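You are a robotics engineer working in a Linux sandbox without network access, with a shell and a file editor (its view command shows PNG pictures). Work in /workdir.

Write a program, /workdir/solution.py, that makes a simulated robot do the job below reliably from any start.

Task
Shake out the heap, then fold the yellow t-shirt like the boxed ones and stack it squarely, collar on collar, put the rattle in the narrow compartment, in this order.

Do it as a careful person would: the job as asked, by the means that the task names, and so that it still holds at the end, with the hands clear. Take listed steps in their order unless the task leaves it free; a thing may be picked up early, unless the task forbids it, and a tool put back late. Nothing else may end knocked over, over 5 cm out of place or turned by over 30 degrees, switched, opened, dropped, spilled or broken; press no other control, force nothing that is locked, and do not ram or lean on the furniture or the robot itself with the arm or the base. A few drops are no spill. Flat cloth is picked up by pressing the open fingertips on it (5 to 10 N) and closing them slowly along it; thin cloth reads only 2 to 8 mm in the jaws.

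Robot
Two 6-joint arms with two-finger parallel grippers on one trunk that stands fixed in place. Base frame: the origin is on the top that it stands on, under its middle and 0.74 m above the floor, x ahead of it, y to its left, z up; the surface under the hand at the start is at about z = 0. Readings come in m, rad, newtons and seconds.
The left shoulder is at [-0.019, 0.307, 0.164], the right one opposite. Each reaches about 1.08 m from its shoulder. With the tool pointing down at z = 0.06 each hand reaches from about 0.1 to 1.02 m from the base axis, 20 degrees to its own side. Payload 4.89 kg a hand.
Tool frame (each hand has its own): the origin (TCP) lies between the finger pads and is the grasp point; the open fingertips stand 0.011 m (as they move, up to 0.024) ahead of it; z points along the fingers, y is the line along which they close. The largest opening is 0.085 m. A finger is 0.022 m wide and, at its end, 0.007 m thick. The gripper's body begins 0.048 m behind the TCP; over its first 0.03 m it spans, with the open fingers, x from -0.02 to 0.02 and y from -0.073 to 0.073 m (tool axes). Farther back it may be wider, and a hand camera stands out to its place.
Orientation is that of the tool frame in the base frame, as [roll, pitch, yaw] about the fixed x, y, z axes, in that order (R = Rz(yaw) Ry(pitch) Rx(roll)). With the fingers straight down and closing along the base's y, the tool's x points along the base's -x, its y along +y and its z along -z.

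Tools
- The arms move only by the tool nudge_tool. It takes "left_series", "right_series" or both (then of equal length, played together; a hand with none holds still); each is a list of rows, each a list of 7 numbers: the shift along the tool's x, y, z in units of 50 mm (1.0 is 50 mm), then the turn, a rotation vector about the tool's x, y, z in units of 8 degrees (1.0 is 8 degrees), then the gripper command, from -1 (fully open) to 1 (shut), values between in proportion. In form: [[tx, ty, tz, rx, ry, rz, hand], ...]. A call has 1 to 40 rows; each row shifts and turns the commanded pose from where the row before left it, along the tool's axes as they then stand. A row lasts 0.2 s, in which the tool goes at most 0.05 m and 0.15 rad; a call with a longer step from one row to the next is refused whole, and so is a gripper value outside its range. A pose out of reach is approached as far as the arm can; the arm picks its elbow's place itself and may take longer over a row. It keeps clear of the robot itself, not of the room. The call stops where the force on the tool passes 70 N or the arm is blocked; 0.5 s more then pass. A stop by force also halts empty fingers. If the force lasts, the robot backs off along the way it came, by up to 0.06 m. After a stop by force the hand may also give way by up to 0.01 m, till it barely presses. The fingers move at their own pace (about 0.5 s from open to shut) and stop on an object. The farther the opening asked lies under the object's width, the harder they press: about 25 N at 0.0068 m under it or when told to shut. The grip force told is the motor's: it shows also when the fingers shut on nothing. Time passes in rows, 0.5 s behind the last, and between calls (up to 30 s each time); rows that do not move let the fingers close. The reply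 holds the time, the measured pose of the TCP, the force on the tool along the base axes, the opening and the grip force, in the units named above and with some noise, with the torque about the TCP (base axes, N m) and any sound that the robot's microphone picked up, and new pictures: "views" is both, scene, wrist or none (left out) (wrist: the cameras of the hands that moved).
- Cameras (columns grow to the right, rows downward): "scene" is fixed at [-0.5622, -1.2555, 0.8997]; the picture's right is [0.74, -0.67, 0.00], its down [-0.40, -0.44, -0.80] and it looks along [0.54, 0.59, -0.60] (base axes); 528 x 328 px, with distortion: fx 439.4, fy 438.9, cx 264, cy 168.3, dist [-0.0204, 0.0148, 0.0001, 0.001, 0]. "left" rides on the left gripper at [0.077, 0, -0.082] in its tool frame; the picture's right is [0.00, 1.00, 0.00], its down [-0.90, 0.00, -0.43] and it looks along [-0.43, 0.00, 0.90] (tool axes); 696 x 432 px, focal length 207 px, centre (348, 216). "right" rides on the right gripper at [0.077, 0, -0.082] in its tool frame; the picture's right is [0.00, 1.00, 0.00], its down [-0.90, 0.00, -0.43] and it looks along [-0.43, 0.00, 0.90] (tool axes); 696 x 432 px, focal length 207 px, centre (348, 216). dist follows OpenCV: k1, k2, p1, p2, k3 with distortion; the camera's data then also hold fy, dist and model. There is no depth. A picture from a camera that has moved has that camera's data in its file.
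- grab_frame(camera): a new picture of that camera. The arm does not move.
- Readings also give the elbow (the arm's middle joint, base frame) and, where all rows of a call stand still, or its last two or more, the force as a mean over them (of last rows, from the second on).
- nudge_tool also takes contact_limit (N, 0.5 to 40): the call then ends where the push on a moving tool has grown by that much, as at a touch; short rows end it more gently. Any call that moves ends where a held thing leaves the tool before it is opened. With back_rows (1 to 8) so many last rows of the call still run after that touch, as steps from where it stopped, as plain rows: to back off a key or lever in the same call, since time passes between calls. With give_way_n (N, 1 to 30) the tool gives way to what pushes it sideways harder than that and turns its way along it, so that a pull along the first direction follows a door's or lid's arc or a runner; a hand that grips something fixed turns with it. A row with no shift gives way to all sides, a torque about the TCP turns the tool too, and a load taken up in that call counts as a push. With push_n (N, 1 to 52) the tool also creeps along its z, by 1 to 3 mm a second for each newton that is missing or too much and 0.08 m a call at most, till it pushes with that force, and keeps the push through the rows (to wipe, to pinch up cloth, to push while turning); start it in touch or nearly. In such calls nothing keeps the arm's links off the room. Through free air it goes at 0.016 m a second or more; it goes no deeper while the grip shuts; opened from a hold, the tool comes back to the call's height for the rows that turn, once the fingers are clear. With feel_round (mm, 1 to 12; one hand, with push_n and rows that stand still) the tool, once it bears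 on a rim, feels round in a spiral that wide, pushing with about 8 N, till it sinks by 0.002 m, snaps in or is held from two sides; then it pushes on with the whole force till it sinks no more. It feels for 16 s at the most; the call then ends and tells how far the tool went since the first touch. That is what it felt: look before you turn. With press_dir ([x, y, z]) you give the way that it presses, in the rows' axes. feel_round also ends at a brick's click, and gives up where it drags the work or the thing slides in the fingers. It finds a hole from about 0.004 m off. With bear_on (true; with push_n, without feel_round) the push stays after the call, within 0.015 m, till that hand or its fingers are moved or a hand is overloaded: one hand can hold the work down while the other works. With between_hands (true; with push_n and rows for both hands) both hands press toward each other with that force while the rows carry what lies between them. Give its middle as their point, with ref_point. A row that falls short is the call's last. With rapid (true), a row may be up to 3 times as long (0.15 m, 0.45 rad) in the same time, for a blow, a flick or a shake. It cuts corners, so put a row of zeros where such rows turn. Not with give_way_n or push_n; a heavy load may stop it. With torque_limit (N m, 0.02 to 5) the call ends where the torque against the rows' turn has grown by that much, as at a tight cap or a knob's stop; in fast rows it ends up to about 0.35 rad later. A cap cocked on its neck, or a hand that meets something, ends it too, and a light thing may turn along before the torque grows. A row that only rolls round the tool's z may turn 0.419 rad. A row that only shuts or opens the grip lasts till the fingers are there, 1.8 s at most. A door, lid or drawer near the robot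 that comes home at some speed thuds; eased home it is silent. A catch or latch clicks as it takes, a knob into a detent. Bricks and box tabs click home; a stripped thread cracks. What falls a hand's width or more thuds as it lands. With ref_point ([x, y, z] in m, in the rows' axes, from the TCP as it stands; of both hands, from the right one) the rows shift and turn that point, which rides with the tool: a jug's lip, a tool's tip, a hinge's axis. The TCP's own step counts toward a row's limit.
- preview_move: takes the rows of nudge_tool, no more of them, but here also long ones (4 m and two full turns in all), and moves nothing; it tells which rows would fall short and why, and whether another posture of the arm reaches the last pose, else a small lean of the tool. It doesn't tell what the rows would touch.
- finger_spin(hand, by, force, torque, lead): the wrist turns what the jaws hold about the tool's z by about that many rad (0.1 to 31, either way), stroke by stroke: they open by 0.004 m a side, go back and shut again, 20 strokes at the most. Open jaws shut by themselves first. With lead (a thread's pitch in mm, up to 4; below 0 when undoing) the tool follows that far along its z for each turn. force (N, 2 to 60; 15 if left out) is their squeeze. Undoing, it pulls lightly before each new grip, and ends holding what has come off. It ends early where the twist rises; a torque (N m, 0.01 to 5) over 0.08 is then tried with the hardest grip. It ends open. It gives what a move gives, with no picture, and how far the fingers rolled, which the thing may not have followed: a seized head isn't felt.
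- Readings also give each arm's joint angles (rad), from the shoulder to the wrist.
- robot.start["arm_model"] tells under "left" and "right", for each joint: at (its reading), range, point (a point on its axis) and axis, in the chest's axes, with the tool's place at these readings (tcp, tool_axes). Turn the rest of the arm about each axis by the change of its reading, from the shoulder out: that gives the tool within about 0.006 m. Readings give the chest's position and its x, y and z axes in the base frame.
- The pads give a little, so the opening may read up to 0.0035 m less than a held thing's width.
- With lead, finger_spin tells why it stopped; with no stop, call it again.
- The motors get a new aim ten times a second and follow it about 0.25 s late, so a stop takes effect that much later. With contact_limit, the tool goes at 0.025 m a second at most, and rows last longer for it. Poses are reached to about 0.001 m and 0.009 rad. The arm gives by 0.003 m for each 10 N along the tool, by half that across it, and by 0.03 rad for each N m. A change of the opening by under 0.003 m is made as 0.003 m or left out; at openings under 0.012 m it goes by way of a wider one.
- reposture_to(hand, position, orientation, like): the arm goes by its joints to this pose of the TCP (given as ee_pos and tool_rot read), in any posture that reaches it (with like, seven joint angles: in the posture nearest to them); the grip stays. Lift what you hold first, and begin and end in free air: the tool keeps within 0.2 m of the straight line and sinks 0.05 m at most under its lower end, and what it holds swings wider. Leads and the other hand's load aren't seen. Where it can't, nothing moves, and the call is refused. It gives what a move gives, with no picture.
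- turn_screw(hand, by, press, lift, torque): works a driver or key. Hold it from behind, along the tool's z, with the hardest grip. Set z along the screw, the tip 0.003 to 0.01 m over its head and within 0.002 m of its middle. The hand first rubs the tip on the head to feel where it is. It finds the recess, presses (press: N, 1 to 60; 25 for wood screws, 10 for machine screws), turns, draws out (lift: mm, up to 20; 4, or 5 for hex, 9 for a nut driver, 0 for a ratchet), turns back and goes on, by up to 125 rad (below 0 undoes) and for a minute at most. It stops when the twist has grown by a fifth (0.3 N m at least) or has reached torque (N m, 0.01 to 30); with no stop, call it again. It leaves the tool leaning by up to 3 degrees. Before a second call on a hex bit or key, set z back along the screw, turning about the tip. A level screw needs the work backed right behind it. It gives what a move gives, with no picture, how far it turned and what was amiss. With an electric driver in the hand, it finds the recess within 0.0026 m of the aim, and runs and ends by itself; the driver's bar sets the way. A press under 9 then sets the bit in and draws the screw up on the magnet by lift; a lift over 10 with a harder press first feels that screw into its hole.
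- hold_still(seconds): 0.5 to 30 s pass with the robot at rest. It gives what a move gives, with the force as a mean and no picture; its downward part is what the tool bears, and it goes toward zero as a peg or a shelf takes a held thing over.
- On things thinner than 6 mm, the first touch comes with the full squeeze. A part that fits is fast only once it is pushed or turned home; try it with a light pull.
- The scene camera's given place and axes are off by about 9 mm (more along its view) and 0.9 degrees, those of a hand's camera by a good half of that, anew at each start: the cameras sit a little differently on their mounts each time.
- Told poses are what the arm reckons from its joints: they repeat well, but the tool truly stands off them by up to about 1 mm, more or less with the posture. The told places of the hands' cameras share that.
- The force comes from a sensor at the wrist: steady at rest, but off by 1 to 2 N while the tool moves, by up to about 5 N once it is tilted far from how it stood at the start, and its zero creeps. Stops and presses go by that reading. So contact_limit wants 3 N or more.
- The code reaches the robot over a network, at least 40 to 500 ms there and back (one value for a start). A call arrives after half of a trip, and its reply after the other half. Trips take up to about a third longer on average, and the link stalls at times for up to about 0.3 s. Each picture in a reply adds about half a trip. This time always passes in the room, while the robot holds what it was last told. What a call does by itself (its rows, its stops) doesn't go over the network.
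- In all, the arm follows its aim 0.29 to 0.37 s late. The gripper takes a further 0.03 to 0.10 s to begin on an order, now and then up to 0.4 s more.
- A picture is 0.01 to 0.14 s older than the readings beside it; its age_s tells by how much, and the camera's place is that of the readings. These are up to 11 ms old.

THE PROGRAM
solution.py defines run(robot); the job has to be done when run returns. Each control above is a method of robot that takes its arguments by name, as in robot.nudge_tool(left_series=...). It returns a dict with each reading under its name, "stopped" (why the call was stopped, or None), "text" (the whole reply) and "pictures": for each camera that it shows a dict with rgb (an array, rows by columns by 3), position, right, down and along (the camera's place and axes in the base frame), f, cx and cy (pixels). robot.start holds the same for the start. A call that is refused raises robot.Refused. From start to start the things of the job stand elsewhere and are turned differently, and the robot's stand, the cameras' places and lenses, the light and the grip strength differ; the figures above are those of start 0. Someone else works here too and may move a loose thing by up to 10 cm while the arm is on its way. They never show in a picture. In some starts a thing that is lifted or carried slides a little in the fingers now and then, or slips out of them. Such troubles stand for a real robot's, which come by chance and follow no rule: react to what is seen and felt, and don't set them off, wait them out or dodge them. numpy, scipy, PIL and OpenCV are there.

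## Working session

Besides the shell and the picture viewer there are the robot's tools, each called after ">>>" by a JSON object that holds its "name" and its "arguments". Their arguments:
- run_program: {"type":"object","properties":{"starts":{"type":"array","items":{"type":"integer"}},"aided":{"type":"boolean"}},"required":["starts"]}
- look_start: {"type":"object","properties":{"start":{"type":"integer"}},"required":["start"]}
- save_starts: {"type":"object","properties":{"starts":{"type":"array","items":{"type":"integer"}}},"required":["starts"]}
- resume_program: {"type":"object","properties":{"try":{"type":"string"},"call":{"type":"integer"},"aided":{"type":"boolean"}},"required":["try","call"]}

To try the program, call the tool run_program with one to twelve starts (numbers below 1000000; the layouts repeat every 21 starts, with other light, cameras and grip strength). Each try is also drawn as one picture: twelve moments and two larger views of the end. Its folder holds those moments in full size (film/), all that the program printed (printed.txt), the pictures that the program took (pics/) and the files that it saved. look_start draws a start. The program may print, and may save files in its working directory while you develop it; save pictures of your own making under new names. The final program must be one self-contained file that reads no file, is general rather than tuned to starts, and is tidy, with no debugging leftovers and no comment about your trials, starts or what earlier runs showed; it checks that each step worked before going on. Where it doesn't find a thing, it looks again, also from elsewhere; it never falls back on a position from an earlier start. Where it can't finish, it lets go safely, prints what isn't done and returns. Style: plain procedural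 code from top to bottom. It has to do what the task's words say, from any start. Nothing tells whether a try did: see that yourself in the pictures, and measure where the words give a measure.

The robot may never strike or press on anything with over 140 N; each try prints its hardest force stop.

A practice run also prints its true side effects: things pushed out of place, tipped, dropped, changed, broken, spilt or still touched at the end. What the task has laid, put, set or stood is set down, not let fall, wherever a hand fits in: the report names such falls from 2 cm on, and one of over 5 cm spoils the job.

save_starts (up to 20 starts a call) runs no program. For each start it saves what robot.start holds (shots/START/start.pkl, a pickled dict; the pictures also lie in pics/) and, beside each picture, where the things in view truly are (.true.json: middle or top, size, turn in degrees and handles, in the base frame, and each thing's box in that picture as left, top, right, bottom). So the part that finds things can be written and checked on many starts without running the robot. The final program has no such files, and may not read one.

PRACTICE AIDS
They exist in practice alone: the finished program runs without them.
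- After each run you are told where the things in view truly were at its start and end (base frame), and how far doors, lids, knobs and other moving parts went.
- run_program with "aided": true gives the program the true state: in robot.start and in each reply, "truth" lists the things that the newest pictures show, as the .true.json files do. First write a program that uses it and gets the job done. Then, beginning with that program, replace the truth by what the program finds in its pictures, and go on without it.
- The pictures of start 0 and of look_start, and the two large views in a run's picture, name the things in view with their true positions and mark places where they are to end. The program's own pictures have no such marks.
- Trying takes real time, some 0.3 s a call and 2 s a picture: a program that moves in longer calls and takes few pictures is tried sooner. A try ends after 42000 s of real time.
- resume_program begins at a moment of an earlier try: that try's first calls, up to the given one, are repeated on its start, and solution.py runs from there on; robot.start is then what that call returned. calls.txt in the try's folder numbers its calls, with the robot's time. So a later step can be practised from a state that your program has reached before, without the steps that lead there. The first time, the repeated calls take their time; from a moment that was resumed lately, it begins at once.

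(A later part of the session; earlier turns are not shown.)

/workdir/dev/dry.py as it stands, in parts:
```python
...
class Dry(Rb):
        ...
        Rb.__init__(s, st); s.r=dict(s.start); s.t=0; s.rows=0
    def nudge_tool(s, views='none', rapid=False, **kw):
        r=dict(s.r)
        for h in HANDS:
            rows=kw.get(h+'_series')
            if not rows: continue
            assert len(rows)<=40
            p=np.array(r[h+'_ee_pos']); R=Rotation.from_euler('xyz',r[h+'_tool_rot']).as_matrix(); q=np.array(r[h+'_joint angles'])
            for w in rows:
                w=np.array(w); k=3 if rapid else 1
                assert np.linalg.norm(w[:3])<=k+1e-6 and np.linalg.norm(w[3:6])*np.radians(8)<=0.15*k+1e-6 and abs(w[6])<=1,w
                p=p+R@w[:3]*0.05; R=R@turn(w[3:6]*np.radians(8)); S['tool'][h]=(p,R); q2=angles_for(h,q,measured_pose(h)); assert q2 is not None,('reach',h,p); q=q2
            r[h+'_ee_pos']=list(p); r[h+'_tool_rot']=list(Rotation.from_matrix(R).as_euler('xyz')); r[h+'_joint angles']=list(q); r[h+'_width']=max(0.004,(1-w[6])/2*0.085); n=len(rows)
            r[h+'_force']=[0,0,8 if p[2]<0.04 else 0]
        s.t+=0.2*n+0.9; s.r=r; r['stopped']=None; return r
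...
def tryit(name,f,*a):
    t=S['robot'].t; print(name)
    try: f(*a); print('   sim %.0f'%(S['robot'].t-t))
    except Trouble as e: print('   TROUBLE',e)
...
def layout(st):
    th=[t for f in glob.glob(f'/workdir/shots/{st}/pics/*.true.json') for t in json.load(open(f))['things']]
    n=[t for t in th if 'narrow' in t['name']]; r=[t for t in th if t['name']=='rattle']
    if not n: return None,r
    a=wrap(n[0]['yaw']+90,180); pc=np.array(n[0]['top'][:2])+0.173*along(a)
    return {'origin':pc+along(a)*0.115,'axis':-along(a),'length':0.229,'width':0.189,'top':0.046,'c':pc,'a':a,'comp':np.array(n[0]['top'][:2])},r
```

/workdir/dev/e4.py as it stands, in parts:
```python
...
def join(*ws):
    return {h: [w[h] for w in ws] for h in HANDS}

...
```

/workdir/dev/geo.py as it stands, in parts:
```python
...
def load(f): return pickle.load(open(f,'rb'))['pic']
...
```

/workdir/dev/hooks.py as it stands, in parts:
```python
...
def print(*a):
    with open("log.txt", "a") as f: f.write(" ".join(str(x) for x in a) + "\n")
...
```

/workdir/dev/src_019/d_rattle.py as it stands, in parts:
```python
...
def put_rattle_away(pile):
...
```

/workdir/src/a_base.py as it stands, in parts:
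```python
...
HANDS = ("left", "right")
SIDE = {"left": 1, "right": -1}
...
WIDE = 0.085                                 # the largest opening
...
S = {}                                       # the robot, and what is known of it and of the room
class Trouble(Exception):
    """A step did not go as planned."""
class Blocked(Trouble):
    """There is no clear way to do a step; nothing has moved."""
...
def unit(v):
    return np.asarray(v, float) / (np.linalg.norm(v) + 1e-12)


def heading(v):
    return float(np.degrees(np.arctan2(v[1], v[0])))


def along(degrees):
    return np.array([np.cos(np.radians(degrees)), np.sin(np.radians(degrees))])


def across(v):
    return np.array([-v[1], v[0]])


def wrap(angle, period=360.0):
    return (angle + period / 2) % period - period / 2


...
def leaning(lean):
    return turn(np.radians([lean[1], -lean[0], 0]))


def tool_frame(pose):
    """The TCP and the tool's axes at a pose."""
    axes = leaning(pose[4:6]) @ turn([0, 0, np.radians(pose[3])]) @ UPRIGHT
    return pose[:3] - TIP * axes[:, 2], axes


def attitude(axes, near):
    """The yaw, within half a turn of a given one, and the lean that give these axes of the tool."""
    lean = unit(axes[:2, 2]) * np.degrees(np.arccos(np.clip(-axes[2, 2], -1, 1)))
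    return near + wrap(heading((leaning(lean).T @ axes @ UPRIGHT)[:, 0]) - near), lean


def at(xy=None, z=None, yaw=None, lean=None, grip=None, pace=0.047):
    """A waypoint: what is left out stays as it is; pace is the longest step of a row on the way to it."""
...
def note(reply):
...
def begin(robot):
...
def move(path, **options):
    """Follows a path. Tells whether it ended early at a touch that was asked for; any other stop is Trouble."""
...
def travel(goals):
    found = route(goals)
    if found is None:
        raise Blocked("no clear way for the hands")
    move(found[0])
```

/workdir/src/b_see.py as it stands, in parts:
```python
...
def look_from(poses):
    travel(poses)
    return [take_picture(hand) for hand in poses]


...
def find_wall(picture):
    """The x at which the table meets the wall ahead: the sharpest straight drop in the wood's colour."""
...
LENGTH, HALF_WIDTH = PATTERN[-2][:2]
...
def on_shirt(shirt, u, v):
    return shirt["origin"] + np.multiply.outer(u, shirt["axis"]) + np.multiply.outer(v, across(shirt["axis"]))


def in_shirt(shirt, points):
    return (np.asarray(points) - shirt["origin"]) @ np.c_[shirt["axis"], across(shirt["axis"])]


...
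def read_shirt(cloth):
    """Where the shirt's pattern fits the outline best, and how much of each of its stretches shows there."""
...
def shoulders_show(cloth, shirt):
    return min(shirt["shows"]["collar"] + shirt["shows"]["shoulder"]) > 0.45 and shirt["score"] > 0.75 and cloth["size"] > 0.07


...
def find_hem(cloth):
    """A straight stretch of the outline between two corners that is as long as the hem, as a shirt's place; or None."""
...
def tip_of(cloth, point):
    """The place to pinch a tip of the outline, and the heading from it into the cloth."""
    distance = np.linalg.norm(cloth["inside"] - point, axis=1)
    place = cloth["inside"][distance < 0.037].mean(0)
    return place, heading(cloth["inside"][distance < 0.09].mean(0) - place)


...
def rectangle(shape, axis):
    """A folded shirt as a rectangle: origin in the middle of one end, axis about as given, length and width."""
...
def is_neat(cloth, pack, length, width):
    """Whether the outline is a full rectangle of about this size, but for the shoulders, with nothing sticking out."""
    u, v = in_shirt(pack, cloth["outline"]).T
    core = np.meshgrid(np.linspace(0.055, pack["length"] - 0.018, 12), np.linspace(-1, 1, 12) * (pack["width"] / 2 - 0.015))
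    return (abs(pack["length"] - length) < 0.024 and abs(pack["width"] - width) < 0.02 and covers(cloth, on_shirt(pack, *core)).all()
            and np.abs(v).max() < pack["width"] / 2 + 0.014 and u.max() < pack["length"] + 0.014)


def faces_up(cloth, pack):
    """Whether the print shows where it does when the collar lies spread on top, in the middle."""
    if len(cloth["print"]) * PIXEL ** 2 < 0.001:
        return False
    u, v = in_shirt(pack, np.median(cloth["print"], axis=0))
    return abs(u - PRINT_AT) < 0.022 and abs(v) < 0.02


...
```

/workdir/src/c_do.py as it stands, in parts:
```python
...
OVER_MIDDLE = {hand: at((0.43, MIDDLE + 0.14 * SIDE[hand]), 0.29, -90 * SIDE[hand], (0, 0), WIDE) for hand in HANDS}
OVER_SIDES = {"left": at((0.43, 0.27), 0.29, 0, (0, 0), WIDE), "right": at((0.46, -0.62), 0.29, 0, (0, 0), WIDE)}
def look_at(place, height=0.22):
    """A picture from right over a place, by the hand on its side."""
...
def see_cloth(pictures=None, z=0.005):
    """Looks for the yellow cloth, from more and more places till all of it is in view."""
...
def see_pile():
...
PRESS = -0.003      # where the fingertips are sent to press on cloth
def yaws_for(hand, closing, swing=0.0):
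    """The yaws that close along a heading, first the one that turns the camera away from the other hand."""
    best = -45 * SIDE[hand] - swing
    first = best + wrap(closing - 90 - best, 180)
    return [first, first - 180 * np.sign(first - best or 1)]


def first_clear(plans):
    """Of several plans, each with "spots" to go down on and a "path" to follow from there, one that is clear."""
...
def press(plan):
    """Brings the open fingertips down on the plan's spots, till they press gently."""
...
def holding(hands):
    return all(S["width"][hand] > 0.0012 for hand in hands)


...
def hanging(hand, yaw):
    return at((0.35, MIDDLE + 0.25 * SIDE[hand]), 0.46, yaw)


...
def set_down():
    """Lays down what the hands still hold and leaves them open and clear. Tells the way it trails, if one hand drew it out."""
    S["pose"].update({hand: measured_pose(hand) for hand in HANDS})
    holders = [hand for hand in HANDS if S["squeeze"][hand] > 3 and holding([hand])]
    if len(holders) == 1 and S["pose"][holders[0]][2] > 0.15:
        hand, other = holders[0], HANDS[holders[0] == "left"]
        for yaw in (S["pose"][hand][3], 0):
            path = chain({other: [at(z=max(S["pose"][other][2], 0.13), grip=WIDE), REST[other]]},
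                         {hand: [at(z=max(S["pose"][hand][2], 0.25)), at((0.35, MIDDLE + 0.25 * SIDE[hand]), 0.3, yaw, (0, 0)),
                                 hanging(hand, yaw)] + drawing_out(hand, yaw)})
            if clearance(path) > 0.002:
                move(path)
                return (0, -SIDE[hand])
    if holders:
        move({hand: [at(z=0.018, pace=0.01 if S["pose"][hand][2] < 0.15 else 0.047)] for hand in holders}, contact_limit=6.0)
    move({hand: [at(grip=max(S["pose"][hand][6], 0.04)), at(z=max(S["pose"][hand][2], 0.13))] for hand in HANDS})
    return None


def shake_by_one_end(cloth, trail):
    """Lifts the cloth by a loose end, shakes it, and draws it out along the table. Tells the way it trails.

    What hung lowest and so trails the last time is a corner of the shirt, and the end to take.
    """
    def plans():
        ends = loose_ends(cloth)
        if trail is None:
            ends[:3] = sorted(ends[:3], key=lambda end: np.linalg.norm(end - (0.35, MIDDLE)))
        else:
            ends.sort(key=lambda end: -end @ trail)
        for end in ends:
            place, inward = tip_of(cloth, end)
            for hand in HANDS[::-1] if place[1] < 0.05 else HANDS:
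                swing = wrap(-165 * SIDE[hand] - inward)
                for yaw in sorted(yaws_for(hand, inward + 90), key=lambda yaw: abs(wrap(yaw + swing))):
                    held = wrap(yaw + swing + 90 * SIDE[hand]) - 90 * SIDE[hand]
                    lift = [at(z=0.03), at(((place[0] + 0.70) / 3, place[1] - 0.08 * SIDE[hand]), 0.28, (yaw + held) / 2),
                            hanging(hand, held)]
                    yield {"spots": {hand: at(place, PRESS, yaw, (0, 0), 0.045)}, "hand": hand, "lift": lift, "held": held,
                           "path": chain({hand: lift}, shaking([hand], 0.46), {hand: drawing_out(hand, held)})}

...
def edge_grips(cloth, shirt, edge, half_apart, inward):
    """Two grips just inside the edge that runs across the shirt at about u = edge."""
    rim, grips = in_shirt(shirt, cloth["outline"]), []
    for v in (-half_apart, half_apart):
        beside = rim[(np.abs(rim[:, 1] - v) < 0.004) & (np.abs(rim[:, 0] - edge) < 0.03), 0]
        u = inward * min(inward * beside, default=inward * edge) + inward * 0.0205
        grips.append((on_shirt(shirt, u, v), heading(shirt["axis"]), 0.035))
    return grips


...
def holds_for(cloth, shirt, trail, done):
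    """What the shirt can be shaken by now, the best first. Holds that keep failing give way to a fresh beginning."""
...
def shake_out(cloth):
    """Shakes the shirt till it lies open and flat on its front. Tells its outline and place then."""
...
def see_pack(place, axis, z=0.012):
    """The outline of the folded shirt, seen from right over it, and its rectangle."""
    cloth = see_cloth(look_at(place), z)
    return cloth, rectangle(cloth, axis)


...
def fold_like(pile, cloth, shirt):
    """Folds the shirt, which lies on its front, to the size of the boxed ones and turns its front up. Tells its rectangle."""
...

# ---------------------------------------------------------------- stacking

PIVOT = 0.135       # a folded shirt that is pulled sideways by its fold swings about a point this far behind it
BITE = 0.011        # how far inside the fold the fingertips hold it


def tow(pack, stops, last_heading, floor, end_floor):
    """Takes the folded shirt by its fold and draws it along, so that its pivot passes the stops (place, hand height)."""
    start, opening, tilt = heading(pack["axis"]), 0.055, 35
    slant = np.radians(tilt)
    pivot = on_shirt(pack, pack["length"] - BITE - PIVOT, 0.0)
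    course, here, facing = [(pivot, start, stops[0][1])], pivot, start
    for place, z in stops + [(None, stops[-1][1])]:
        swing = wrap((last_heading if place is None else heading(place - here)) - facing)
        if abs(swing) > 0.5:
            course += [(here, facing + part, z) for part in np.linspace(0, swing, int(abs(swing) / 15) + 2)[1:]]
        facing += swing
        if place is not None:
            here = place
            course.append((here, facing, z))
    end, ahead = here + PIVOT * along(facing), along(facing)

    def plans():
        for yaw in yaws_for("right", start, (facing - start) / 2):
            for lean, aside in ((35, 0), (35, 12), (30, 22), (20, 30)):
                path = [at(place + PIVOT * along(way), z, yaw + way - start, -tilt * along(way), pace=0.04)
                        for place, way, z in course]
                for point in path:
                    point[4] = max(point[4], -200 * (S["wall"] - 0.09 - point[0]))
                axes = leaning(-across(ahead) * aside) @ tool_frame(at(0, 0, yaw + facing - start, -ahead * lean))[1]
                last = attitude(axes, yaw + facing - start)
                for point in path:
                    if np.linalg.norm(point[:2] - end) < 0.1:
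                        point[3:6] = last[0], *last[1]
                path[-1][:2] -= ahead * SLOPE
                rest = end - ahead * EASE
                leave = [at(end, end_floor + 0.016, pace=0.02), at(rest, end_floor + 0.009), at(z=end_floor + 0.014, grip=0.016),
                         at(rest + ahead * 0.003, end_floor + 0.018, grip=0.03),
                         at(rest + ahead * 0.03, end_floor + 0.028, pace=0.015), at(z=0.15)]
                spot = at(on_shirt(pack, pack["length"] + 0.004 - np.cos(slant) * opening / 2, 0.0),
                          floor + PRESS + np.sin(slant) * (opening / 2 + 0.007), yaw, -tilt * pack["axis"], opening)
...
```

```bash
cd /workdir; python3 - <<'E'
s=open('src/b_see.py').read()
s=s.replace('''    return min(shirt["shows"]["collar"] + shirt["shows"]["shoulder"]) > 0.45 and shirt["score"] > 0.75 and cloth["size"] > 0.07''',
'''    return min(shirt["shows"]["collar"]) > 0.3 and min(shirt["shows"]["shoulder"]) > 0.45 and shirt["score"] > 0.75 and cloth["size"] > 0.07''')
open('src/b_see.py','w').write(s)
s=open('src/c_do.py').read()
s=s.replace('''def shake_by_one_end(cloth, trail):''','''def floor_at(place):
    """The height of what cloth lies on at a place: the table or the pile. None near the box's walls."""
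    pile = S["pile"]
    u, v = in_shirt(pile, place)
    if 0.035 < u < pile["length"] - 0.035 and abs(v) < pile["width"] / 2 - 0.03:
        return pile["top"]
    return 0.0 if u < -0.06 or abs(v) > pile["width"] / 2 + 0.08 else None


def shake_by_one_end(cloth, trail):''')
s=s.replace('''        for end in ends:
            place, inward = tip_of(cloth, end)
            for hand in HANDS[::-1] if place[1] < 0.05 else HANDS:
''','''        for place, inward in [tip_of(cloth, end) for end in ends] + [(cloth["inside"].mean(0), 90.0)]:
            floor = floor_at(place)
            for hand in () if floor is None else HANDS[::-1] if place[1] < 0.05 else HANDS:
''')
s=s.replace('''                    lift = [at(z=0.03), at(((place[0] + 0.70) / 3, place[1] - 0.08 * SIDE[hand]), 0.28, (yaw + held) / 2),
                            hanging(hand, held)]
                    yield {"spots": {hand: at(place, PRESS, yaw''','''                    lift = [at(z=floor + 0.03), at(((place[0] + 0.70) / 3, place[1] - 0.08 * SIDE[hand]), 0.28, (yaw + held) / 2),
                            hanging(hand, held)]
                    yield {"spots": {hand: at(place, floor + PRESS, yaw''')
s=s.replace('''        u = inward * min(inward * beside, default=inward * edge) + inward * 0.0205
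        grips''','''        if not len(beside):
            raise Blocked("the edge is not in the open")
        u = inward * ((inward * beside).min() + 0.0205)
        grips''')
i=s.index('# ---------------------------------------------------------------- stacking')
s=s[:i]+'''# ---------------------------------------------------------------- stacking

PIVOT = 0.135       # a folded shirt that is pulled sideways by its fold swings about a point this far behind it
BITE = 0.011        # how far inside the fold the fingertips hold it
LOW = 0.014         # held no higher than this, it stays flat while it swings


def towing_course(pack, pile):
    """The hand's (place, heading of the shirt, height) on the way along the table, round to face the box, and onto the pile."""
    here, facing = on_shirt(pack, pack["length"] - BITE - PIVOT, 0.0), heading(pack["axis"])
    ahead = on_shirt(pile, -min(0.23, S["wall"] - 0.125 - pile["origin"][0]), 0.0)
    goal = on_shirt(pile, (pile["length"] + pack["length"]) / 2 - BITE - PIVOT - 0.023, 0.0)
    stops = [(ahead + (-0.01, 0.27), LOW)] * bool(here[1] > ahead[1] + 0.37)
    stops += [(ahead, LOW), (ahead + 0.005 * pile["axis"], LOW)]
    stops += [(place, pile["top"] + 0.033) for place in (ahead + 0.025 * pile["axis"], goal)]
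    course = [(here, facing, LOW)]
    for place, z in stops:
        swing = wrap(heading(place - here) - facing)
        if abs(swing) > 0.5:
            course += [(here, facing + part, LOW) for part in np.linspace(0, swing, int(abs(swing) / 15) + 2)[1:]]
        here, facing = place, facing + swing
        course.append((here, facing, z))
    return [(place + PIVOT * along(way), way, z) for place, way, z in course]


def tow(pack, pile):
    """Takes the folded shirt by the middle of its fold, draws it onto the pile and lets go there."""
    course, opening, tilt = towing_course(pack, pile), 0.055, 35
    slant, start, swing, ahead, top = np.radians(tilt), course[0][1], course[-1][1] - course[0][1], pile["axis"], pile["top"]
    end = course[-1][0] + 0.017 * ahead
    leave = [at(end + 0.008 * ahead, top + 0.016, pace=0.02), at(end, top + 0.009), at(z=top + 0.014, grip=0.016),
             at(end + 0.003 * ahead, top + 0.018, grip=0.03), at(end + 0.03 * ahead, top + 0.028, pace=0.015), at(z=0.15)]

    def plans():
        for yaw in yaws_for("right", start, swing / 2):
            for lean, aside in ((35, 0), (35, 12), (30, 22), (20, 30)):
                path = [at(place, z, yaw + way - start, -tilt * along(way), pace=0.04) for place, way, z in course]
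                for point in path:
                    point[4] = max(point[4], -200 * (S["wall"] - 0.09 - point[0]))
                axes = leaning(-across(ahead) * aside) @ tool_frame(at(0, 0, yaw + swing, -ahead * lean))[1]
                path[-1][3:6] = np.hstack(attitude(axes, yaw + swing))
                spot = at(on_shirt(pack, pack["length"] + 0.004 - np.cos(slant) * opening / 2, 0.0),
                          PRESS + np.sin(slant) * (opening / 2 + 0.007) - 0.003, yaw, -tilt * pack["axis"], opening)
                yield {"spots": {"right": spot}, "course": path, "path": {"right": path + leave}}

    plan = first_clear(plans())
    press(plan)
    pose = S["pose"]["right"]
    shut = np.r_[course[0][0], pose[2] - np.sin(slant) * opening / 2 + 0.003]
    move({"right": [at(pose[:2] + (shut - pose[:3])[:2] * i / 4, pose[2] + (shut[2] - pose[2]) * i / 4,
                       pose[3] + 0.7 * (i % 2), grip=opening * (1 - i / 4)) for i in range(1, 5)]
          + [at(z=shut[2] + 0.003), plan["course"][0]]})
    for path in (plan["course"][1:-2], plan["course"][-2:] + leave):
        if not holding(["right"]):
            raise Trouble("the folded shirt is not in the fingers")
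        move({"right": path})


def stack(pack, pile):
    """Stacks the folded shirt on the pile. Where it gets away from the fingers on the open table, it is taken again."""
    middle, axis = on_shirt(pack, pack["length"] / 2, 0.0), pack["axis"]
    for _ in range(4):
        cloth, pack = see_pack(middle, axis)
        if not is_neat(cloth, pack, pile["length"], pile["width"]) or cloth["inside"][:, 1].mean() < pile["origin"][1] + 0.15:
            break
        try:
            return tow(pack, pile)
        except Blocked:
            raise
        except Trouble as trouble:
            print("Trying again:", trouble)
            axis = -unit(S["pose"]["right"][4:6])
            middle = S["pose"]["right"][:2] - 0.11 * axis
            set_down()
    raise Trouble("the folded shirt did not get to the pile")


def see_stack(pile):
    """The yellow cloth in the box, and whether it lies on the pile neatly, edge on edge and collar on collar."""
    view = at(on_shirt(pile, pile["length"] / 2, 0.0) + (0.10, 0), 0.22, 0, (-20, 0), WIDE)
    cloth = see_cloth(look_from({"right": view}), pile["top"] + 0.012)
    pack = rectangle(cloth, pile["axis"])
    u, v = np.meshgrid((0.0, 1.0), (-0.5, 0.5))
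    these, those = [on_shirt(shape, u * shape["length"], v * shape["width"]) for shape in (pack, pile)]
    square = np.abs(in_shirt(pile, these) - in_shirt(pile, those)).max() < 0.024
    return cloth, square and is_neat(cloth, pack, pile["length"], pile["width"]) and faces_up(cloth, pack)


def put_shirt_away(cloth):
    S["pile"], S["shakes left"] = see_pile(), 26
    cloth = see_cloth(look_at(cloth["inside"].mean(0)))
    while S["shakes left"] > 0:
        try:
            pack = fold_like(S["pile"], *shake_out(cloth))
            S["pile"] = see_pile()
            stack(pack, S["pile"])
            cloth, neat = see_stack(S["pile"])
            if neat:
                return
            print("Starting over: the shirt does not lie neatly on the pile")
        except Trouble as trouble:
            print("Starting over:", trouble)
            set_down()
            cloth = see_cloth()
    raise Trouble("the shirt would not come out neat")
'''
open('src/c_do.py','w').write(s)
open('src/e_run.py','w').write('''

# ---------------------------------------------------------------- the job

def survey():
    """Finds the wall ahead, which bounds the arms' room, and tells where the heap lies."""
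    pictures = look_from(OVER_SIDES)
    wall = find_wall(pictures[0]) or find_wall(look_from(OVER_MIDDLE)[0])
    if wall:
        S["wall"] = wall - 0.003
    return see_cloth(pictures)


def run(robot):
    undone = ["shaking out, folding and stacking the yellow t-shirt", "putting the rattle in the narrow compartment"]
    begin(robot)
    try:
        put_shirt_away(survey())
        undone.pop(0)
        put_rattle_away(S["pile"])
        undone.pop(0)
    except Trouble as trouble:
        print("Giving up:", trouble)
    try:
        set_down()
        travel({})
    except Trouble as trouble:
        print("The hands could not go to rest:", trouble)
    print("Not done: " + "; ".join(undone) if undone else "All done.")
''')
E
cat > /tmp/t5.py <<'E'
exec(open('/workdir/dev/dry.py').read())
C=pickle.load(open('/tmp/cloths.pkl','rb'))
for wall in (0.742,0.69):
  for k,(c,t,w) in C.items():
    if not k.startswith('018') or not 4<=int(k[-3:])<=9 or c['outline'][:,0].max()>wall-0.03: continue
    begin(Dry(0)); S['wall']=wall; S['pile']=layout(0)[0]; travel(OVER_MIDDLE); s=read_shirt(c); r0=dict(S['robot'].r); p0=dict(S['pose'])
    for n,f in holds_for(c,s,(1,0) if c['size']>0.066 else (0,1),['one end']):
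        if n=='one end' and c['size']>0.1 or n=='far ends' and c['size']>0.066: continue
        S['robot'].r=dict(r0); note(r0); S['pose']=dict(p0); print(wall,k,n,end='')
        try: f()
        except Trouble as e: print('   TROUBLE',e)
E
sed -i 's/contact_limit//' /dev/null; python3 - <<'E'
s=open('/workdir/dev/dry.py').read()
s=s.replace("rapid=False, **kw","rapid=False, contact_limit=None, **kw")
open('/workdir/dev/dry.py','w').write(s)
E
python3 /tmp/t5.py > /tmp/o5.txt 2>&1; grep -c room /tmp/o5.txt; grep -E "TROUBLE|Error|Trace|room 0.00" /tmp/o5.txt | cut -c1-200; grep -E "hem|shoulders" /tmp/o5.txt | sed 's/{.*}//' | cut -c1-100
```

```text
230
0.742 018_start202/p007 shoulders   room 0.009 cpu 0.5 {'left': array([  0.343,   0.177,  -0.003, -46.114,   0.   ,   0.   ]), 'right': array([  0.526,  -0.022,  -0.003, 133.886,   0.   ,   0.   ])} 4
0.742 018_start204/p005 shoulders   room 0.009 cpu 0.5 {'left': array([   0.553,   -0.032,   -0.003, -129.225,    0.   ,    0.   ]), 'right': array([ 0.38 , -0.239, -0.003, 50.775,  0.   ,  0.   ])} 4
0.742 018_start204/p007 far ends   room 0.009 cpu 0.2 {'left': array([  0.233,   0.095,  -0.003, -40.649,   0.   ,   0.   ]), 'right': array([  0.41 ,  -0.273,  -0.003, 113.472,   0.   ,   0.   ])} 0 
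0.742 018_start204/p008 shoulders   room 0.009 cpu 0.5 {'left': array([  0.321,   0.174,  -0.003, -41.944,   0.   ,   0.   ]), 'right': array([  0.54 ,   0.013,  -0.003, 138.056,   0.   ,   0.   ])} 4
0.742 018_start204/p009 shoulders   room 0.009 cpu 0.5 {'left': array([  0.617,   0.094,  -0.003, -93.097,   0.   ,   0.   ]), 'right': array([ 0.602, -0.175, -0.003, 86.903,  0.   ,  0.   ])} 40 -1.0
0.742 018_start206/p008 shoulders   room 0.009 cpu 0.5 {'left': array([  0.378,   0.156,  -0.003, -49.916,   0.   ,   0.   ]), 'right': array([  0.55 ,  -0.053,  -0.003, 130.084,   0.   ,   0.   ])} 4
0.742 018_start207/p005 shoulders   room 0.009 cpu 0.5 {'left': array([   0.547,   -0.046,   -0.003, -129.381,    0.   ,    0.   ]), 'right': array([ 0.378, -0.258, -0.003, 50.619,  0.   ,  0.   ])} 4
0.742 018_start207/p006 shoulders   room 0.009 cpu 0.5 {'left': array([  0.594,   0.091,  -0.003, -91.864,   0.   ,   0.   ]), 'right': array([ 0.594, -0.179, -0.003, 88.136,  0.   ,  0.   ])} 40 -1.0
0.742 018_start207/p007 shoulders   TROUBLE the edge is not in the open
0.742 018_start208/p009 shoulders   room 0.009 cpu 0.5 {'left': array([  0.348,   0.203,  -0.003, -48.304,   0.   ,   0.   ]), 'right': array([  0.507,  -0.017,  -0.003, 131.696,   0.   ,   0.   ])} 4
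0.742 018_start211/p005 shoulders   room 0.009 cpu 0.5 {'left': array([   0.547,   -0.053,   -0.003, -131.917,    0.   ,    0.   ]), 'right': array([ 0.368, -0.255, -0.003, 48.083,  0.   ,  0.   ])} 4
0.742 018_start211/p006 hem   TROUBLE no clear way to take hold of the cloth
0.742 018_start211/p007 hem   TROUBLE no clear way to take hold of the cloth
0.742 018_start211/p008 hem   TROUBLE no clear way to take hold of the cloth
0.69 018_start200/p004 one end   room 0.009 cpu 0.2 {'left': array([ 0.379,  0.114, -0.003, 60.633,  0.   ,  0.   ])}   
0.69 018_start200/p006 one end   room 0.009 cpu 0.2 {'left': array([ 0.411,  0.196, -0.003, 73.174,  0.   ,  0.   ])}   
0.69 018_start200/p007 one end   room 0.009 cpu 0.2 {'left': array([  0.3  ,   0.169,  -0.003, 120.277,   0.   ,   0.   ])}   
0.69 018_start200/p008 one end   room 0.009 cpu 0.2 {'left': array([ 0.431,  0.08 , -0.003, 24.279,  0.   ,  0.   ])}   
0.69 018_start201/p004 one end   room 0.009 cpu 0.2 {'left': array([ 0.384,  0.126, -0.003, 64.414,  0.   ,  0.   ])}   
0.69 018_start201/p005 one end   room 0.009 cpu 0.2 {'left': array([  0.309,   0.177,  -0.003, 107.752,   0.   ,   0.   ])}   
0.69 018_start201/p006 one end   room 0.009 cpu 0.2 {'left': array([ 0.352,  0.16 , -0.003, 72.323,  0.   ,  0.   ])}   
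0.69 018_start201/p007 one end   room 0.009 cpu 0.2 {'left': array([ 0.302,  0.195, -0.003, 99.43 ,  0.   ,  0.   ])}   
0.69 018_start201/p008 one end   room 0.009 cpu 0.2 {'left': array([ 0.339,  0.094, -0.003, 58.153,  0.   ,  0.   ])}   
0.69 018_start202/p004 one end   room 0.009 cpu 0.2 {'left': array([ 0.356,  0.125, -0.003, 79.378,  0.   ,  0.   ])}   
0.69 018_start202/p005 one end   room 0.009 cpu 0.2 {'left': array([  0.308,   0.174,  -0.003, 111.168,   0.   ,   0.   ])}   
0.69 018_start202/p006 one end   room 0.009 cpu 0.2 {'left': array([ 0.333,  0.162, -0.003, 51.149,  0.   ,  0.   ])}   
0.69 018_start202/p007 shoulders   room 0.008 cpu 0.4 {'left': array([  0.343,   0.177,  -0.003, -46.114,   0.   ,   0.   ]), 'right': array([  0.526,  -0.022,  -0.003, 133.886,   0.   ,   0.   ])} 40
0.69 018_start202/p009 one end   room 0.009 cpu 0.2 {'left': array([  0.289,   0.11 ,  -0.003, 132.864,   0.   ,   0.   ])}   
0.69 018_start203/p004 one end   room 0.009 cpu 0.2 {'left': array([  0.326,   0.116,  -0.003, 115.763,   0.   ,   0.   ])}   
0.69 018_start203/p007 one end   room 0.009 cpu 0.2 {'left': array([ 0.354,  0.116, -0.003, 93.921,  0.   ,  0.   ])}   
0.69 018_start203/p008 one end   room 0.009 cpu 0.2 {'left': array([ 0.573,  0.051, -0.003, 40.913,  0.   ,  0.   ])}   
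0.69 018_start203/p009 one end   room 0.009 cpu 0.2 {'left': array([ 0.413,  0.2  , -0.003, 74.419,  0.   ,  0.   ])}   
0.69 018_start204/p004 one end   room 0.009 cpu 0.2 {'left': array([ 0.4  ,  0.135, -0.003, 65.32 ,  0.   ,  0.   ])}   
0.69 018_start204/p005 shoulders   room 0.008 cpu 0.5 {'left': array([   0.553,   -0.032,   -0.003, -129.225,    0.   ,    0.   ]), 'right': array([ 0.38 , -0.239, -0.003, 50.775,  0.   ,  0.   ])} 40
0.69 018_start204/p005 one end   room 0.009 cpu 0.2 {'left': array([ 0.563,  0.069, -0.003, 42.051,  0.   ,  0.   ])}   
0.69 018_start204/p007 far ends   room 0.009 cpu 0.2 {'left': array([  0.233,   0.095,  -0.003, -40.649,   0.   ,   0.   ]), 'right': array([  0.41 ,  -0.273,  -0.003, 113.472,   0.   ,   0.   ])} 0 -
0.69 018_start204/p007 one end   room 0.009 cpu 0.2 {'left': array([ 0.301,  0.105, -0.003, 78.039,  0.   ,  0.   ])}   
0.69 018_start204/p008 shoulders   room 0.008 cpu 0.5 {'left': array([  0.321,   0.174,  -0.003, -41.944,   0.   ,   0.   ]), 'right': array([  0.54 ,   0.013,  -0.003, 138.056,   0.   ,   0.   ])} 40
0.69 018_start205/p004 one end   room 0.009 cpu 0.2 {'left': array([ 0.347,  0.126, -0.003, 85.384,  0.   ,  0.   ])}   
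0.69 018_start205/p005 one end   room 0.009 cpu 0.2 {'left': array([  0.308,   0.172,  -0.003, 110.399,   0.   ,   0.   ])}   
0.69 018_start205/p006 one end   room 0.009 cpu 0.2 {'left': array([ 0.311,  0.082, -0.003, 90.75 ,  0.   ,  0.   ])}   
0.69 018_start205/p007 one end   room 0.009 cpu 0.2 {'left': array([ 0.421,  0.188, -0.003, 90.046,  0.   ,  0.   ])}   
0.69 018_start205/p009 one end   room 0.009 cpu 0.2 {'left': array([ 0.409,  0.192, -0.003, 64.076,  0.   ,  0.   ])}   
0.69 018_start206/p004 one end   room 0.009 cpu 0.2 {'left': array([  0.296,   0.113,  -0.003, 122.851,   0.   ,   0.   ])}   
0.69 018_start206/p007 one end   room 0.009 cpu 0.2 {'left': array([  0.27 ,   0.092,  -0.003, 131.047,   0.   ,   0.   ])}   
0.69 018_start206/p008 shoulders   room 0.008 cpu 0.5 {'left': array([  0.378,   0.156,  -0.003, -49.916,   0.   ,   0.   ]), 'right': array([  0.55 ,  -0.053,  -0.003, 130.084,   0.   ,   0.   ])} 40
0.69 018_start207/p004 one end   room 0.009 cpu 0.2 {'left': array([ 0.399,  0.131, -0.003, 64.719,  0.   ,  0.   ])}   
0.69 018_start207/p005 shoulders   room 0.008 cpu 0.5 {'left': array([   0.547,   -0.046,   -0.003, -129.381,    0.   ,    0.   ]), 'right': array([ 0.378, -0.258, -0.003, 50.619,  0.   ,  0.   ])} 40
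0.69 018_start207/p005 one end   room 0.009 cpu 0.2 {'left': array([ 0.565,  0.056, -0.003, 39.795,  0.   ,  0.   ])}   
0.69 018_start207/p006 shoulders   room 0.008 cpu 0.5 {'left': array([  0.594,   0.091,  -0.003, -91.864,   0.   ,   0.   ]), 'right': array([ 0.594, -0.179, -0.003, 88.136,  0.   ,  0.   ])} 40 -1.0 
0.69 018_start208/p004 one end   room 0.009 cpu 0.2 {'left': array([  0.303,   0.12 ,  -0.003, 107.347,   0.   ,   0.   ])}   
0.69 018_start208/p008 one end   room 0.009 cpu 0.2 {'left': array([ 0.319,  0.149, -0.003, 94.835,  0.   ,  0.   ])}   
0.69 018_start208/p009 shoulders   room 0.008 cpu 0.5 {'left': array([  0.348,   0.203,  -0.003, -48.304,   0.   ,   0.   ]), 'right': array([  0.507,  -0.017,  -0.003, 131.696,   0.   ,   0.   ])} 40
0.69 018_start209/p004 one end   room 0.009 cpu 0.2 {'left': array([  0.314,   0.103,  -0.003, 109.818,   0.   ,   0.   ])}   
0.69 018_start209/p008 one end   room 0.009 cpu 0.2 {'left': array([ 0.358,  0.136, -0.003, 78.879,  0.   ,  0.   ])}   
0.69 018_start210/p005 one end   room 0.009 cpu 0.2 {'left': array([  0.251,   0.088,  -0.003, 110.707,   0.   ,   0.   ])}   
0.69 018_start210/p007 one end   room 0.009 cpu 0.2 {'left': array([ 0.316,  0.168, -0.003, 93.569,  0.   ,  0.   ])}   
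0.69 018_start210/p008 one end   room 0.009 cpu 0.2 {'left': array([ 0.322,  0.058, -0.003, 99.179,  0.   ,  0.   ])}   
0.69 018_start210/p009 one end   room 0.009 cpu 0.2 {'left': array([  0.303,   0.144,  -0.003, 103.699,   0.   ,   0.   ])}   
0.69 018_start211/p004 one end   room 0.009 cpu 0.2 {'left': array([ 0.343,  0.14 , -0.003, 78.397,  0.   ,  0.   ])}   
0.69 018_start211/p005 shoulders   room 0.008 cpu 0.5 {'left': array([   0.547,   -0.053,   -0.003, -131.917,    0.   ,    0.   ]), 'right': array([ 0.368, -0.255, -0.003, 48.083,  0.   ,  0.   ])} 40
0.69 018_start211/p006 hem   TROUBLE no clear way to take hold of the cloth
0.69 018_start211/p007 hem   TROUBLE no clear way to take hold of the cloth
0.69 018_start211/p008 hem   TROUBLE no clear way to take hold of the cloth
0.69 018_start211/p009 one end   room 0.009 cpu 0.2 {'left': array([ 0.306,  0.091, -0.003, 86.824,  0.   ,  0.   ])}   
0.742 018_start200/p005 hem   room 0.029 cpu 0.0  -22 1 
0.742 018_start200/p009 hem   room 0.035 cpu 0.0  -22 1 
0.742 018_start202/p007 shoulders   room 0.009 cpu 0.5  40 -1.0 
0.742 018_start202/p008 hem   room 0.021 cpu 0.0  -22 1 
0.742 018_start203/p005 hem   room 0.029 cpu 0.0  -22 1 
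0.742 018_start203/p006 hem   room 0.028 cpu 0.0  -22 1 
0.742 018_start203/p008 hem   room 0.028 cpu 0.0  -22 1 
0.742 018_start204/p005 shoulders   room 0.009 cpu 0.5  40 -1.0 
0.742 018_start204/p006 hem   room 0.017 cpu 0.0  -22 1 
0.742 018_start204/p008 shoulders   room 0.009 cpu 0.5  40 -1.0 
0.742 018_start204/p009 shoulders   room 0.009 cpu 0.5  40 -1.0 
0.742 018_start205/p008 hem   room 0.031 cpu 0.0  -22 1 
0.742 018_start206/p005 hem   room 0.029 cpu 0.0  -22 1 
0.742 018_start206/p006 hem   room 0.019 cpu 0.0  -22 1 
0.742 018_start206/p008 shoulders   room 0.009 cpu 0.5  40 -1.0 
0.742 018_start206/p009 shoulders   room 0.017 cpu 0.0  -22 1.0 
0.742 018_start206/p009 hem   room 0.031 cpu 0.0  -22 1 
0.742 018_start207/p005 shoulders   room 0.009 cpu 0.5  40 -1.0 
0.742 018_start207/p006 shoulders   room 0.009 cpu 0.5  40 -1.0 
0.742 018_start207/p006 hem   room 0.016 cpu 0.0  -22 1 
0.742 018_start207/p007 shoulders   TROUBLE the edge is not in the open
0.742 018_start208/p005 hem   room 0.030 cpu 0.0  -22 1 
0.742 018_start208/p006 hem   room 0.029 cpu 0.0  -22 1 
0.742 018_start208/p007 hem   room 0.014 cpu 0.0  -22 1 
0.742 018_start208/p009 shoulders   room 0.009 cpu 0.5  40 -1.0 
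0.742 018_start209/p005 hem   room 0.029 cpu 0.0  -22 1 
0.742 018_start209/p006 hem   room 0.029 cpu 0.0  -22 1 
0.742 018_start209/p007 hem   room 0.015 cpu 0.0  -22 1 
0.742 018_start211/p005 shoulders   room 0.009 cpu 0.5  40 -1.0 
0.742 018_start211/p006 hem   TROUBLE no clear way to take hold of the cloth
0.742 018_start211/p007 hem   TROUBLE no clear way to take hold of the cloth
0.742 018_start211/p008 hem   TROUBLE no clear way to take hold of the cloth
0.69 018_start200/p005 hem   room 0.027 cpu 0.0  -22 1 
0.69 018_start200/p009 hem   room 0.029 cpu 0.0  -22 1 
0.69 018_start202/p007 shoulders   room 0.008 cpu 0.4  40 -1.0 
0.69 018_start202/p008 hem   room 0.021 cpu 0.0  -22 1 
0.69 018_start203/p005 hem   room 0.026 cpu 0.0  -22 1 
0.69 018_start203/p006 hem   room 0.026 cpu 0.0  -22 1 
0.69 018_start203/p008 hem   room 0.028 cpu 0.0  -22 1 
0.69 018_start204/p005 shoulders   room 0.008 cpu 0.5  40 -1.0 
0.69 018_start204/p006 hem   room 0.017 cpu 0.0  -22 1 
0.69 018_start204/p008 shoulders   room 0.008 cpu 0.5  40 -1.0 
0.69 018_start205/p008 hem   room 0.029 cpu 0.0  -22 1 
0.69 018_start206/p005 hem   room 0.028 cpu 0.0  -22 1 
0.69 018_start206/p006 hem   room 0.019 cpu 0.0  -22 1 
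0.69 018_start206/p008 shoulders   room 0.008 cpu 0.5  40 -1.0 
0.69 018_start206/p009 shoulders   room 0.017 cpu 0.0  -22 1.0 
0.69 018_start206/p009 hem   room 0.023 cpu 0.0  -22 1 
0.69 018_start207/p005 shoulders   room 0.008 cpu 0.5  40 -1.0 
0.69 018_start207/p006 shoulders   room 0.008 cpu 0.5  40 -1.0 
0.69 018_start207/p006 hem   room 0.016 cpu 0.0  -22 1 
0.69 018_start208/p005 hem   room 0.028 cpu 0.0  -22 1 
0.69 018_start208/p006 hem   room 0.027 cpu 0.0  -22 1 
0.69 018_start208/p007 hem   room 0.014 cpu 0.0  -22 1 
0.69 018_start208/p009 shoulders   room 0.008 cpu 0.5  40 -1.0 
0.69 018_start209/p005 hem   room 0.028 cpu 0.0  -22 1 
0.69 018_start209/p006 hem   room 0.029 cpu 0.0  -22 1 
0.69 018_start209/p007 hem   room 0.015 cpu 0.0  -22 1 
0.69 018_start211/p005 shoulders   room 0.008 cpu 0.5  40 -1.0 
0.69 018_start211/p006 hem   TROUBLE no clear way to take hold of the cloth
0.69 018_start211/p007 hem   TROUBLE no clear way to take hold of the cloth
0.69 018_start211/p008 hem   TROUBLE no clear way to take hold of the clothsed: couldn't edit /dev/null: not a regular file
```

```bash
cd /workdir; cat > /tmp/t11.py <<'E'
exec(open('/workdir/dev/dry.py').read())
C=pickle.load(open('/tmp/cloths.pkl','rb'))
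c=C['018_start211/p006'][0]
begin(Dry(0)); S['wall']=0.69; S['pile']=layout(0)[0]; travel(OVER_MIDDLE); h=find_hem(c); print(h, on_shirt(h,LENGTH,0.))
VERB[0]=4
tryit('hem',shake_by_hem,c,h)
E
python3 /tmp/t11.py | cut -c1-250
```

```text
{'origin': array([ 0.631, -0.026]), 'axis': array([-0.999,  0.035]), 'width': np.float64(0.3137709627699182)} [ 0.201 -0.011]
hem
      -0.007 room left ball 6 [-0.063  0.507  0.562  0.08 ] at [  0.218   0.127   0.13  -92.      0.      0.      0.035]
      -0.007 room left ball 6 [-0.063  0.507  0.562  0.08 ] at [  0.218   0.127   0.13  -92.      0.      0.      0.035]
      -0.007 room left ball 6 [-0.063  0.507  0.562  0.08 ] at [  0.218   0.127   0.13  -92.      0.      0.      0.035]
      -0.007 room left ball 6 [-0.063  0.507  0.562  0.08 ] at [  0.218   0.127   0.13  -92.      0.      0.      0.035]
   TROUBLE no clear way to take hold of the cloth
```

```bash
cd /workdir; ls; ls src dev; wc -l src/*.py; cat dev/mk.sh; cat dev/hooks.py
```

```text
__pycache__
dev
pics
runs
shots
solution.py
src
start0
v
dev:
base.py
big.py
c_do_008.py
c_do_012.py
cache.py
dry.py
e1.py
e10.py
e2.py
e3.py
e4.py
e5.py
e6.py
e7.py
e8.py
e9.py
fake.py
fit.py
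geo.py
hooks.py
kin.py
lib0.py
mk.sh
off.py
ov.py
peeks.py
sheet.py
show.py
src_017
src_019
ws.py

src:
a_base.py
b_see.py
c_do.py
d_rattle.py
e_run.py
  317 src/a_base.py
  416 src/b_see.py
  526 src/c_do.py
  128 src/d_rattle.py
   29 src/e_run.py
 1416 total
cd /workdir; cat src/[a-y]_*.py dev/hooks.py dev/$1.py > solution.py
# ---------------------------------------------------------------- development hooks
import time, pickle, traceback
np.set_printoptions(precision=3, suppress=True, linewidth=200)
D = {"n": 0}
def print(*a):
    with open("log.txt", "a") as f: f.write(" ".join(str(x) for x in a) + "\n")
def spy(robot):
    for name in ("nudge_tool", "grab_frame"):
        pass
class Spy:
    def __init__(s, robot):
        s.r = robot; s.Refused = robot.Refused; s.start = dict(robot.start); D["truth"] = s.start.get("truth"); D["t"] = s.start.get("t", 0); D["call"] = 0
        if "arm_model" not in s.start:
            o = pickle.load(open("/workdir/shots/0/start.pkl", "rb")); s.start["arm_model"] = o["arm_model"]; s.start.setdefault("chest position", o["chest position"])
    def nudge_tool(s, **kw):
        t0 = time.time(); r = s.r.nudge_tool(**kw); D["call"] += 1
        hs = [h for h in HANDS if h + "_series" in kw]
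        print("%3d move %2d rows t=%.1f dt=%.1f real %.0f" % (D["call"], len(kw[hs[0] + "_series"]), r["t"], r["t"] - D["t"], time.time() - t0),
              *["%s %s w=%.4f F=%s" % (h[0], np.array(r[h + "_ee_pos"]), r[h + "_width"], r[h + "_force"]) for h in hs], (r["stopped"] or "")[:110])
        if "sound" in r["text"] or "heard" in r["text"]: print("      ", [l for l in r["text"].split("\n") if "sound" in l or "heard" in l])
        D["t"] = r["t"]
        return r
    def grab_frame(s, **kw):
        r = s.r.grab_frame(**kw); D["call"] += 1
        if r.get("truth"): D["truth"] = r["truth"]
        return r
    def __getattr__(s, k): return getattr(s.r, k)
def tee():
    for t in D.get("truth") or []:
        if t["name"].startswith("yellow"): return {k: v for k, v in t.items() if k not in ("name", "box")}
def save(name, **kw):
    D["n"] += 1
    pickle.dump({**kw, "truth": D.get("truth"), "wall": S["wall"], "call": D["call"], "pose": dict(S["pose"])}, open("p%03d_%s.pkl" % (D["n"], name), "wb"))
def slim(pictures): return [{**p, "free": p["free"].astype(np.float16)} for p in pictures]
_find_cloth, _find_pile, _first_clear = find_cloth, find_pile, first_clear
def find_cloth(pictures, z=0.005):
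    c = _find_cloth(pictures, z); save("cloth", pictures=slim(pictures), z=z)
    print("  p%03d cloth" % D["n"], None if c is None else "size %.4f whole %s print %d" % (c["size"], c["whole"], len(c["print"])), tee())
    return c
def find_pile(pictures):
    c = _find_pile(pictures); save("pile", pictures=slim(pictures)); print("  p%03d pile" % D["n"], c, [t for t in D.get("truth") or [] if "narrow" in t["name"]]); return c
def first_clear(plans):
    t0 = time.process_time(); p = _first_clear(plans); print("  plan room %.3f cpu %.1f" % (p["room"], time.process_time() - t0), {h: v[:7] for h, v in p["spots"].items()}, p.get("lean", ""), p.get("way_to_lay", "")); return p
def shows(sh): return "score %.2f front %s " % (sh["score"], sh["front_up"]) + " ".join("%s %.1f/%.1f" % (k[:3], *sh["shows"][k]) for k in ("collar", "shoulder", "sleeve", "cuff", "side", "hem"))
def peek(*cams):
    for c in cams: save(c, pic=S["robot"].grab_frame(camera=c)["pictures"][c])
    print("  peek p%03d" % D["n"], tee())
def start_no():
    return [0.573, 0.552, 0.553, 0.579, 0.559, 0.52, 0.483, 0.504, 0.572, 0.548, 0.56, 0.545].index(round(tee()["centre"][0], 3))
_find_rattle, _find_compartment = find_rattle, find_compartment
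def true(name): return [{k: v for k, v in t.items() if k in ("centre", "top", "yaw", "tilt")} for t in D.get("truth") or [] if name in t["name"]]
def find_rattle(picture):
    r = _find_rattle(picture); save("rattle", pic=slim([picture])[0]); print("  p%03d rattle" % D["n"], r and (r["middle"], round(heading(r["axis"]))), true("rattle")); return r
def find_compartment(picture, pile):
    r = _find_compartment(picture, pile); save("comp", pic=slim([picture])[0], pile=pile); print("  p%03d comp" % D["n"], r, true("narrow")); return r
def start_no():
    import os
    return int(os.getcwd().split("start")[-1])
_next_hold, _lies_flat = next_hold, lies_flat
def next_hold(cloth, shirt, holds):
    h = _next_hold(cloth, shirt, holds); print("HOLD", h, "|", shows(shirt)); return h
def stage(*a): print("STAGE t=%.0f" % D["t"], *a)
```

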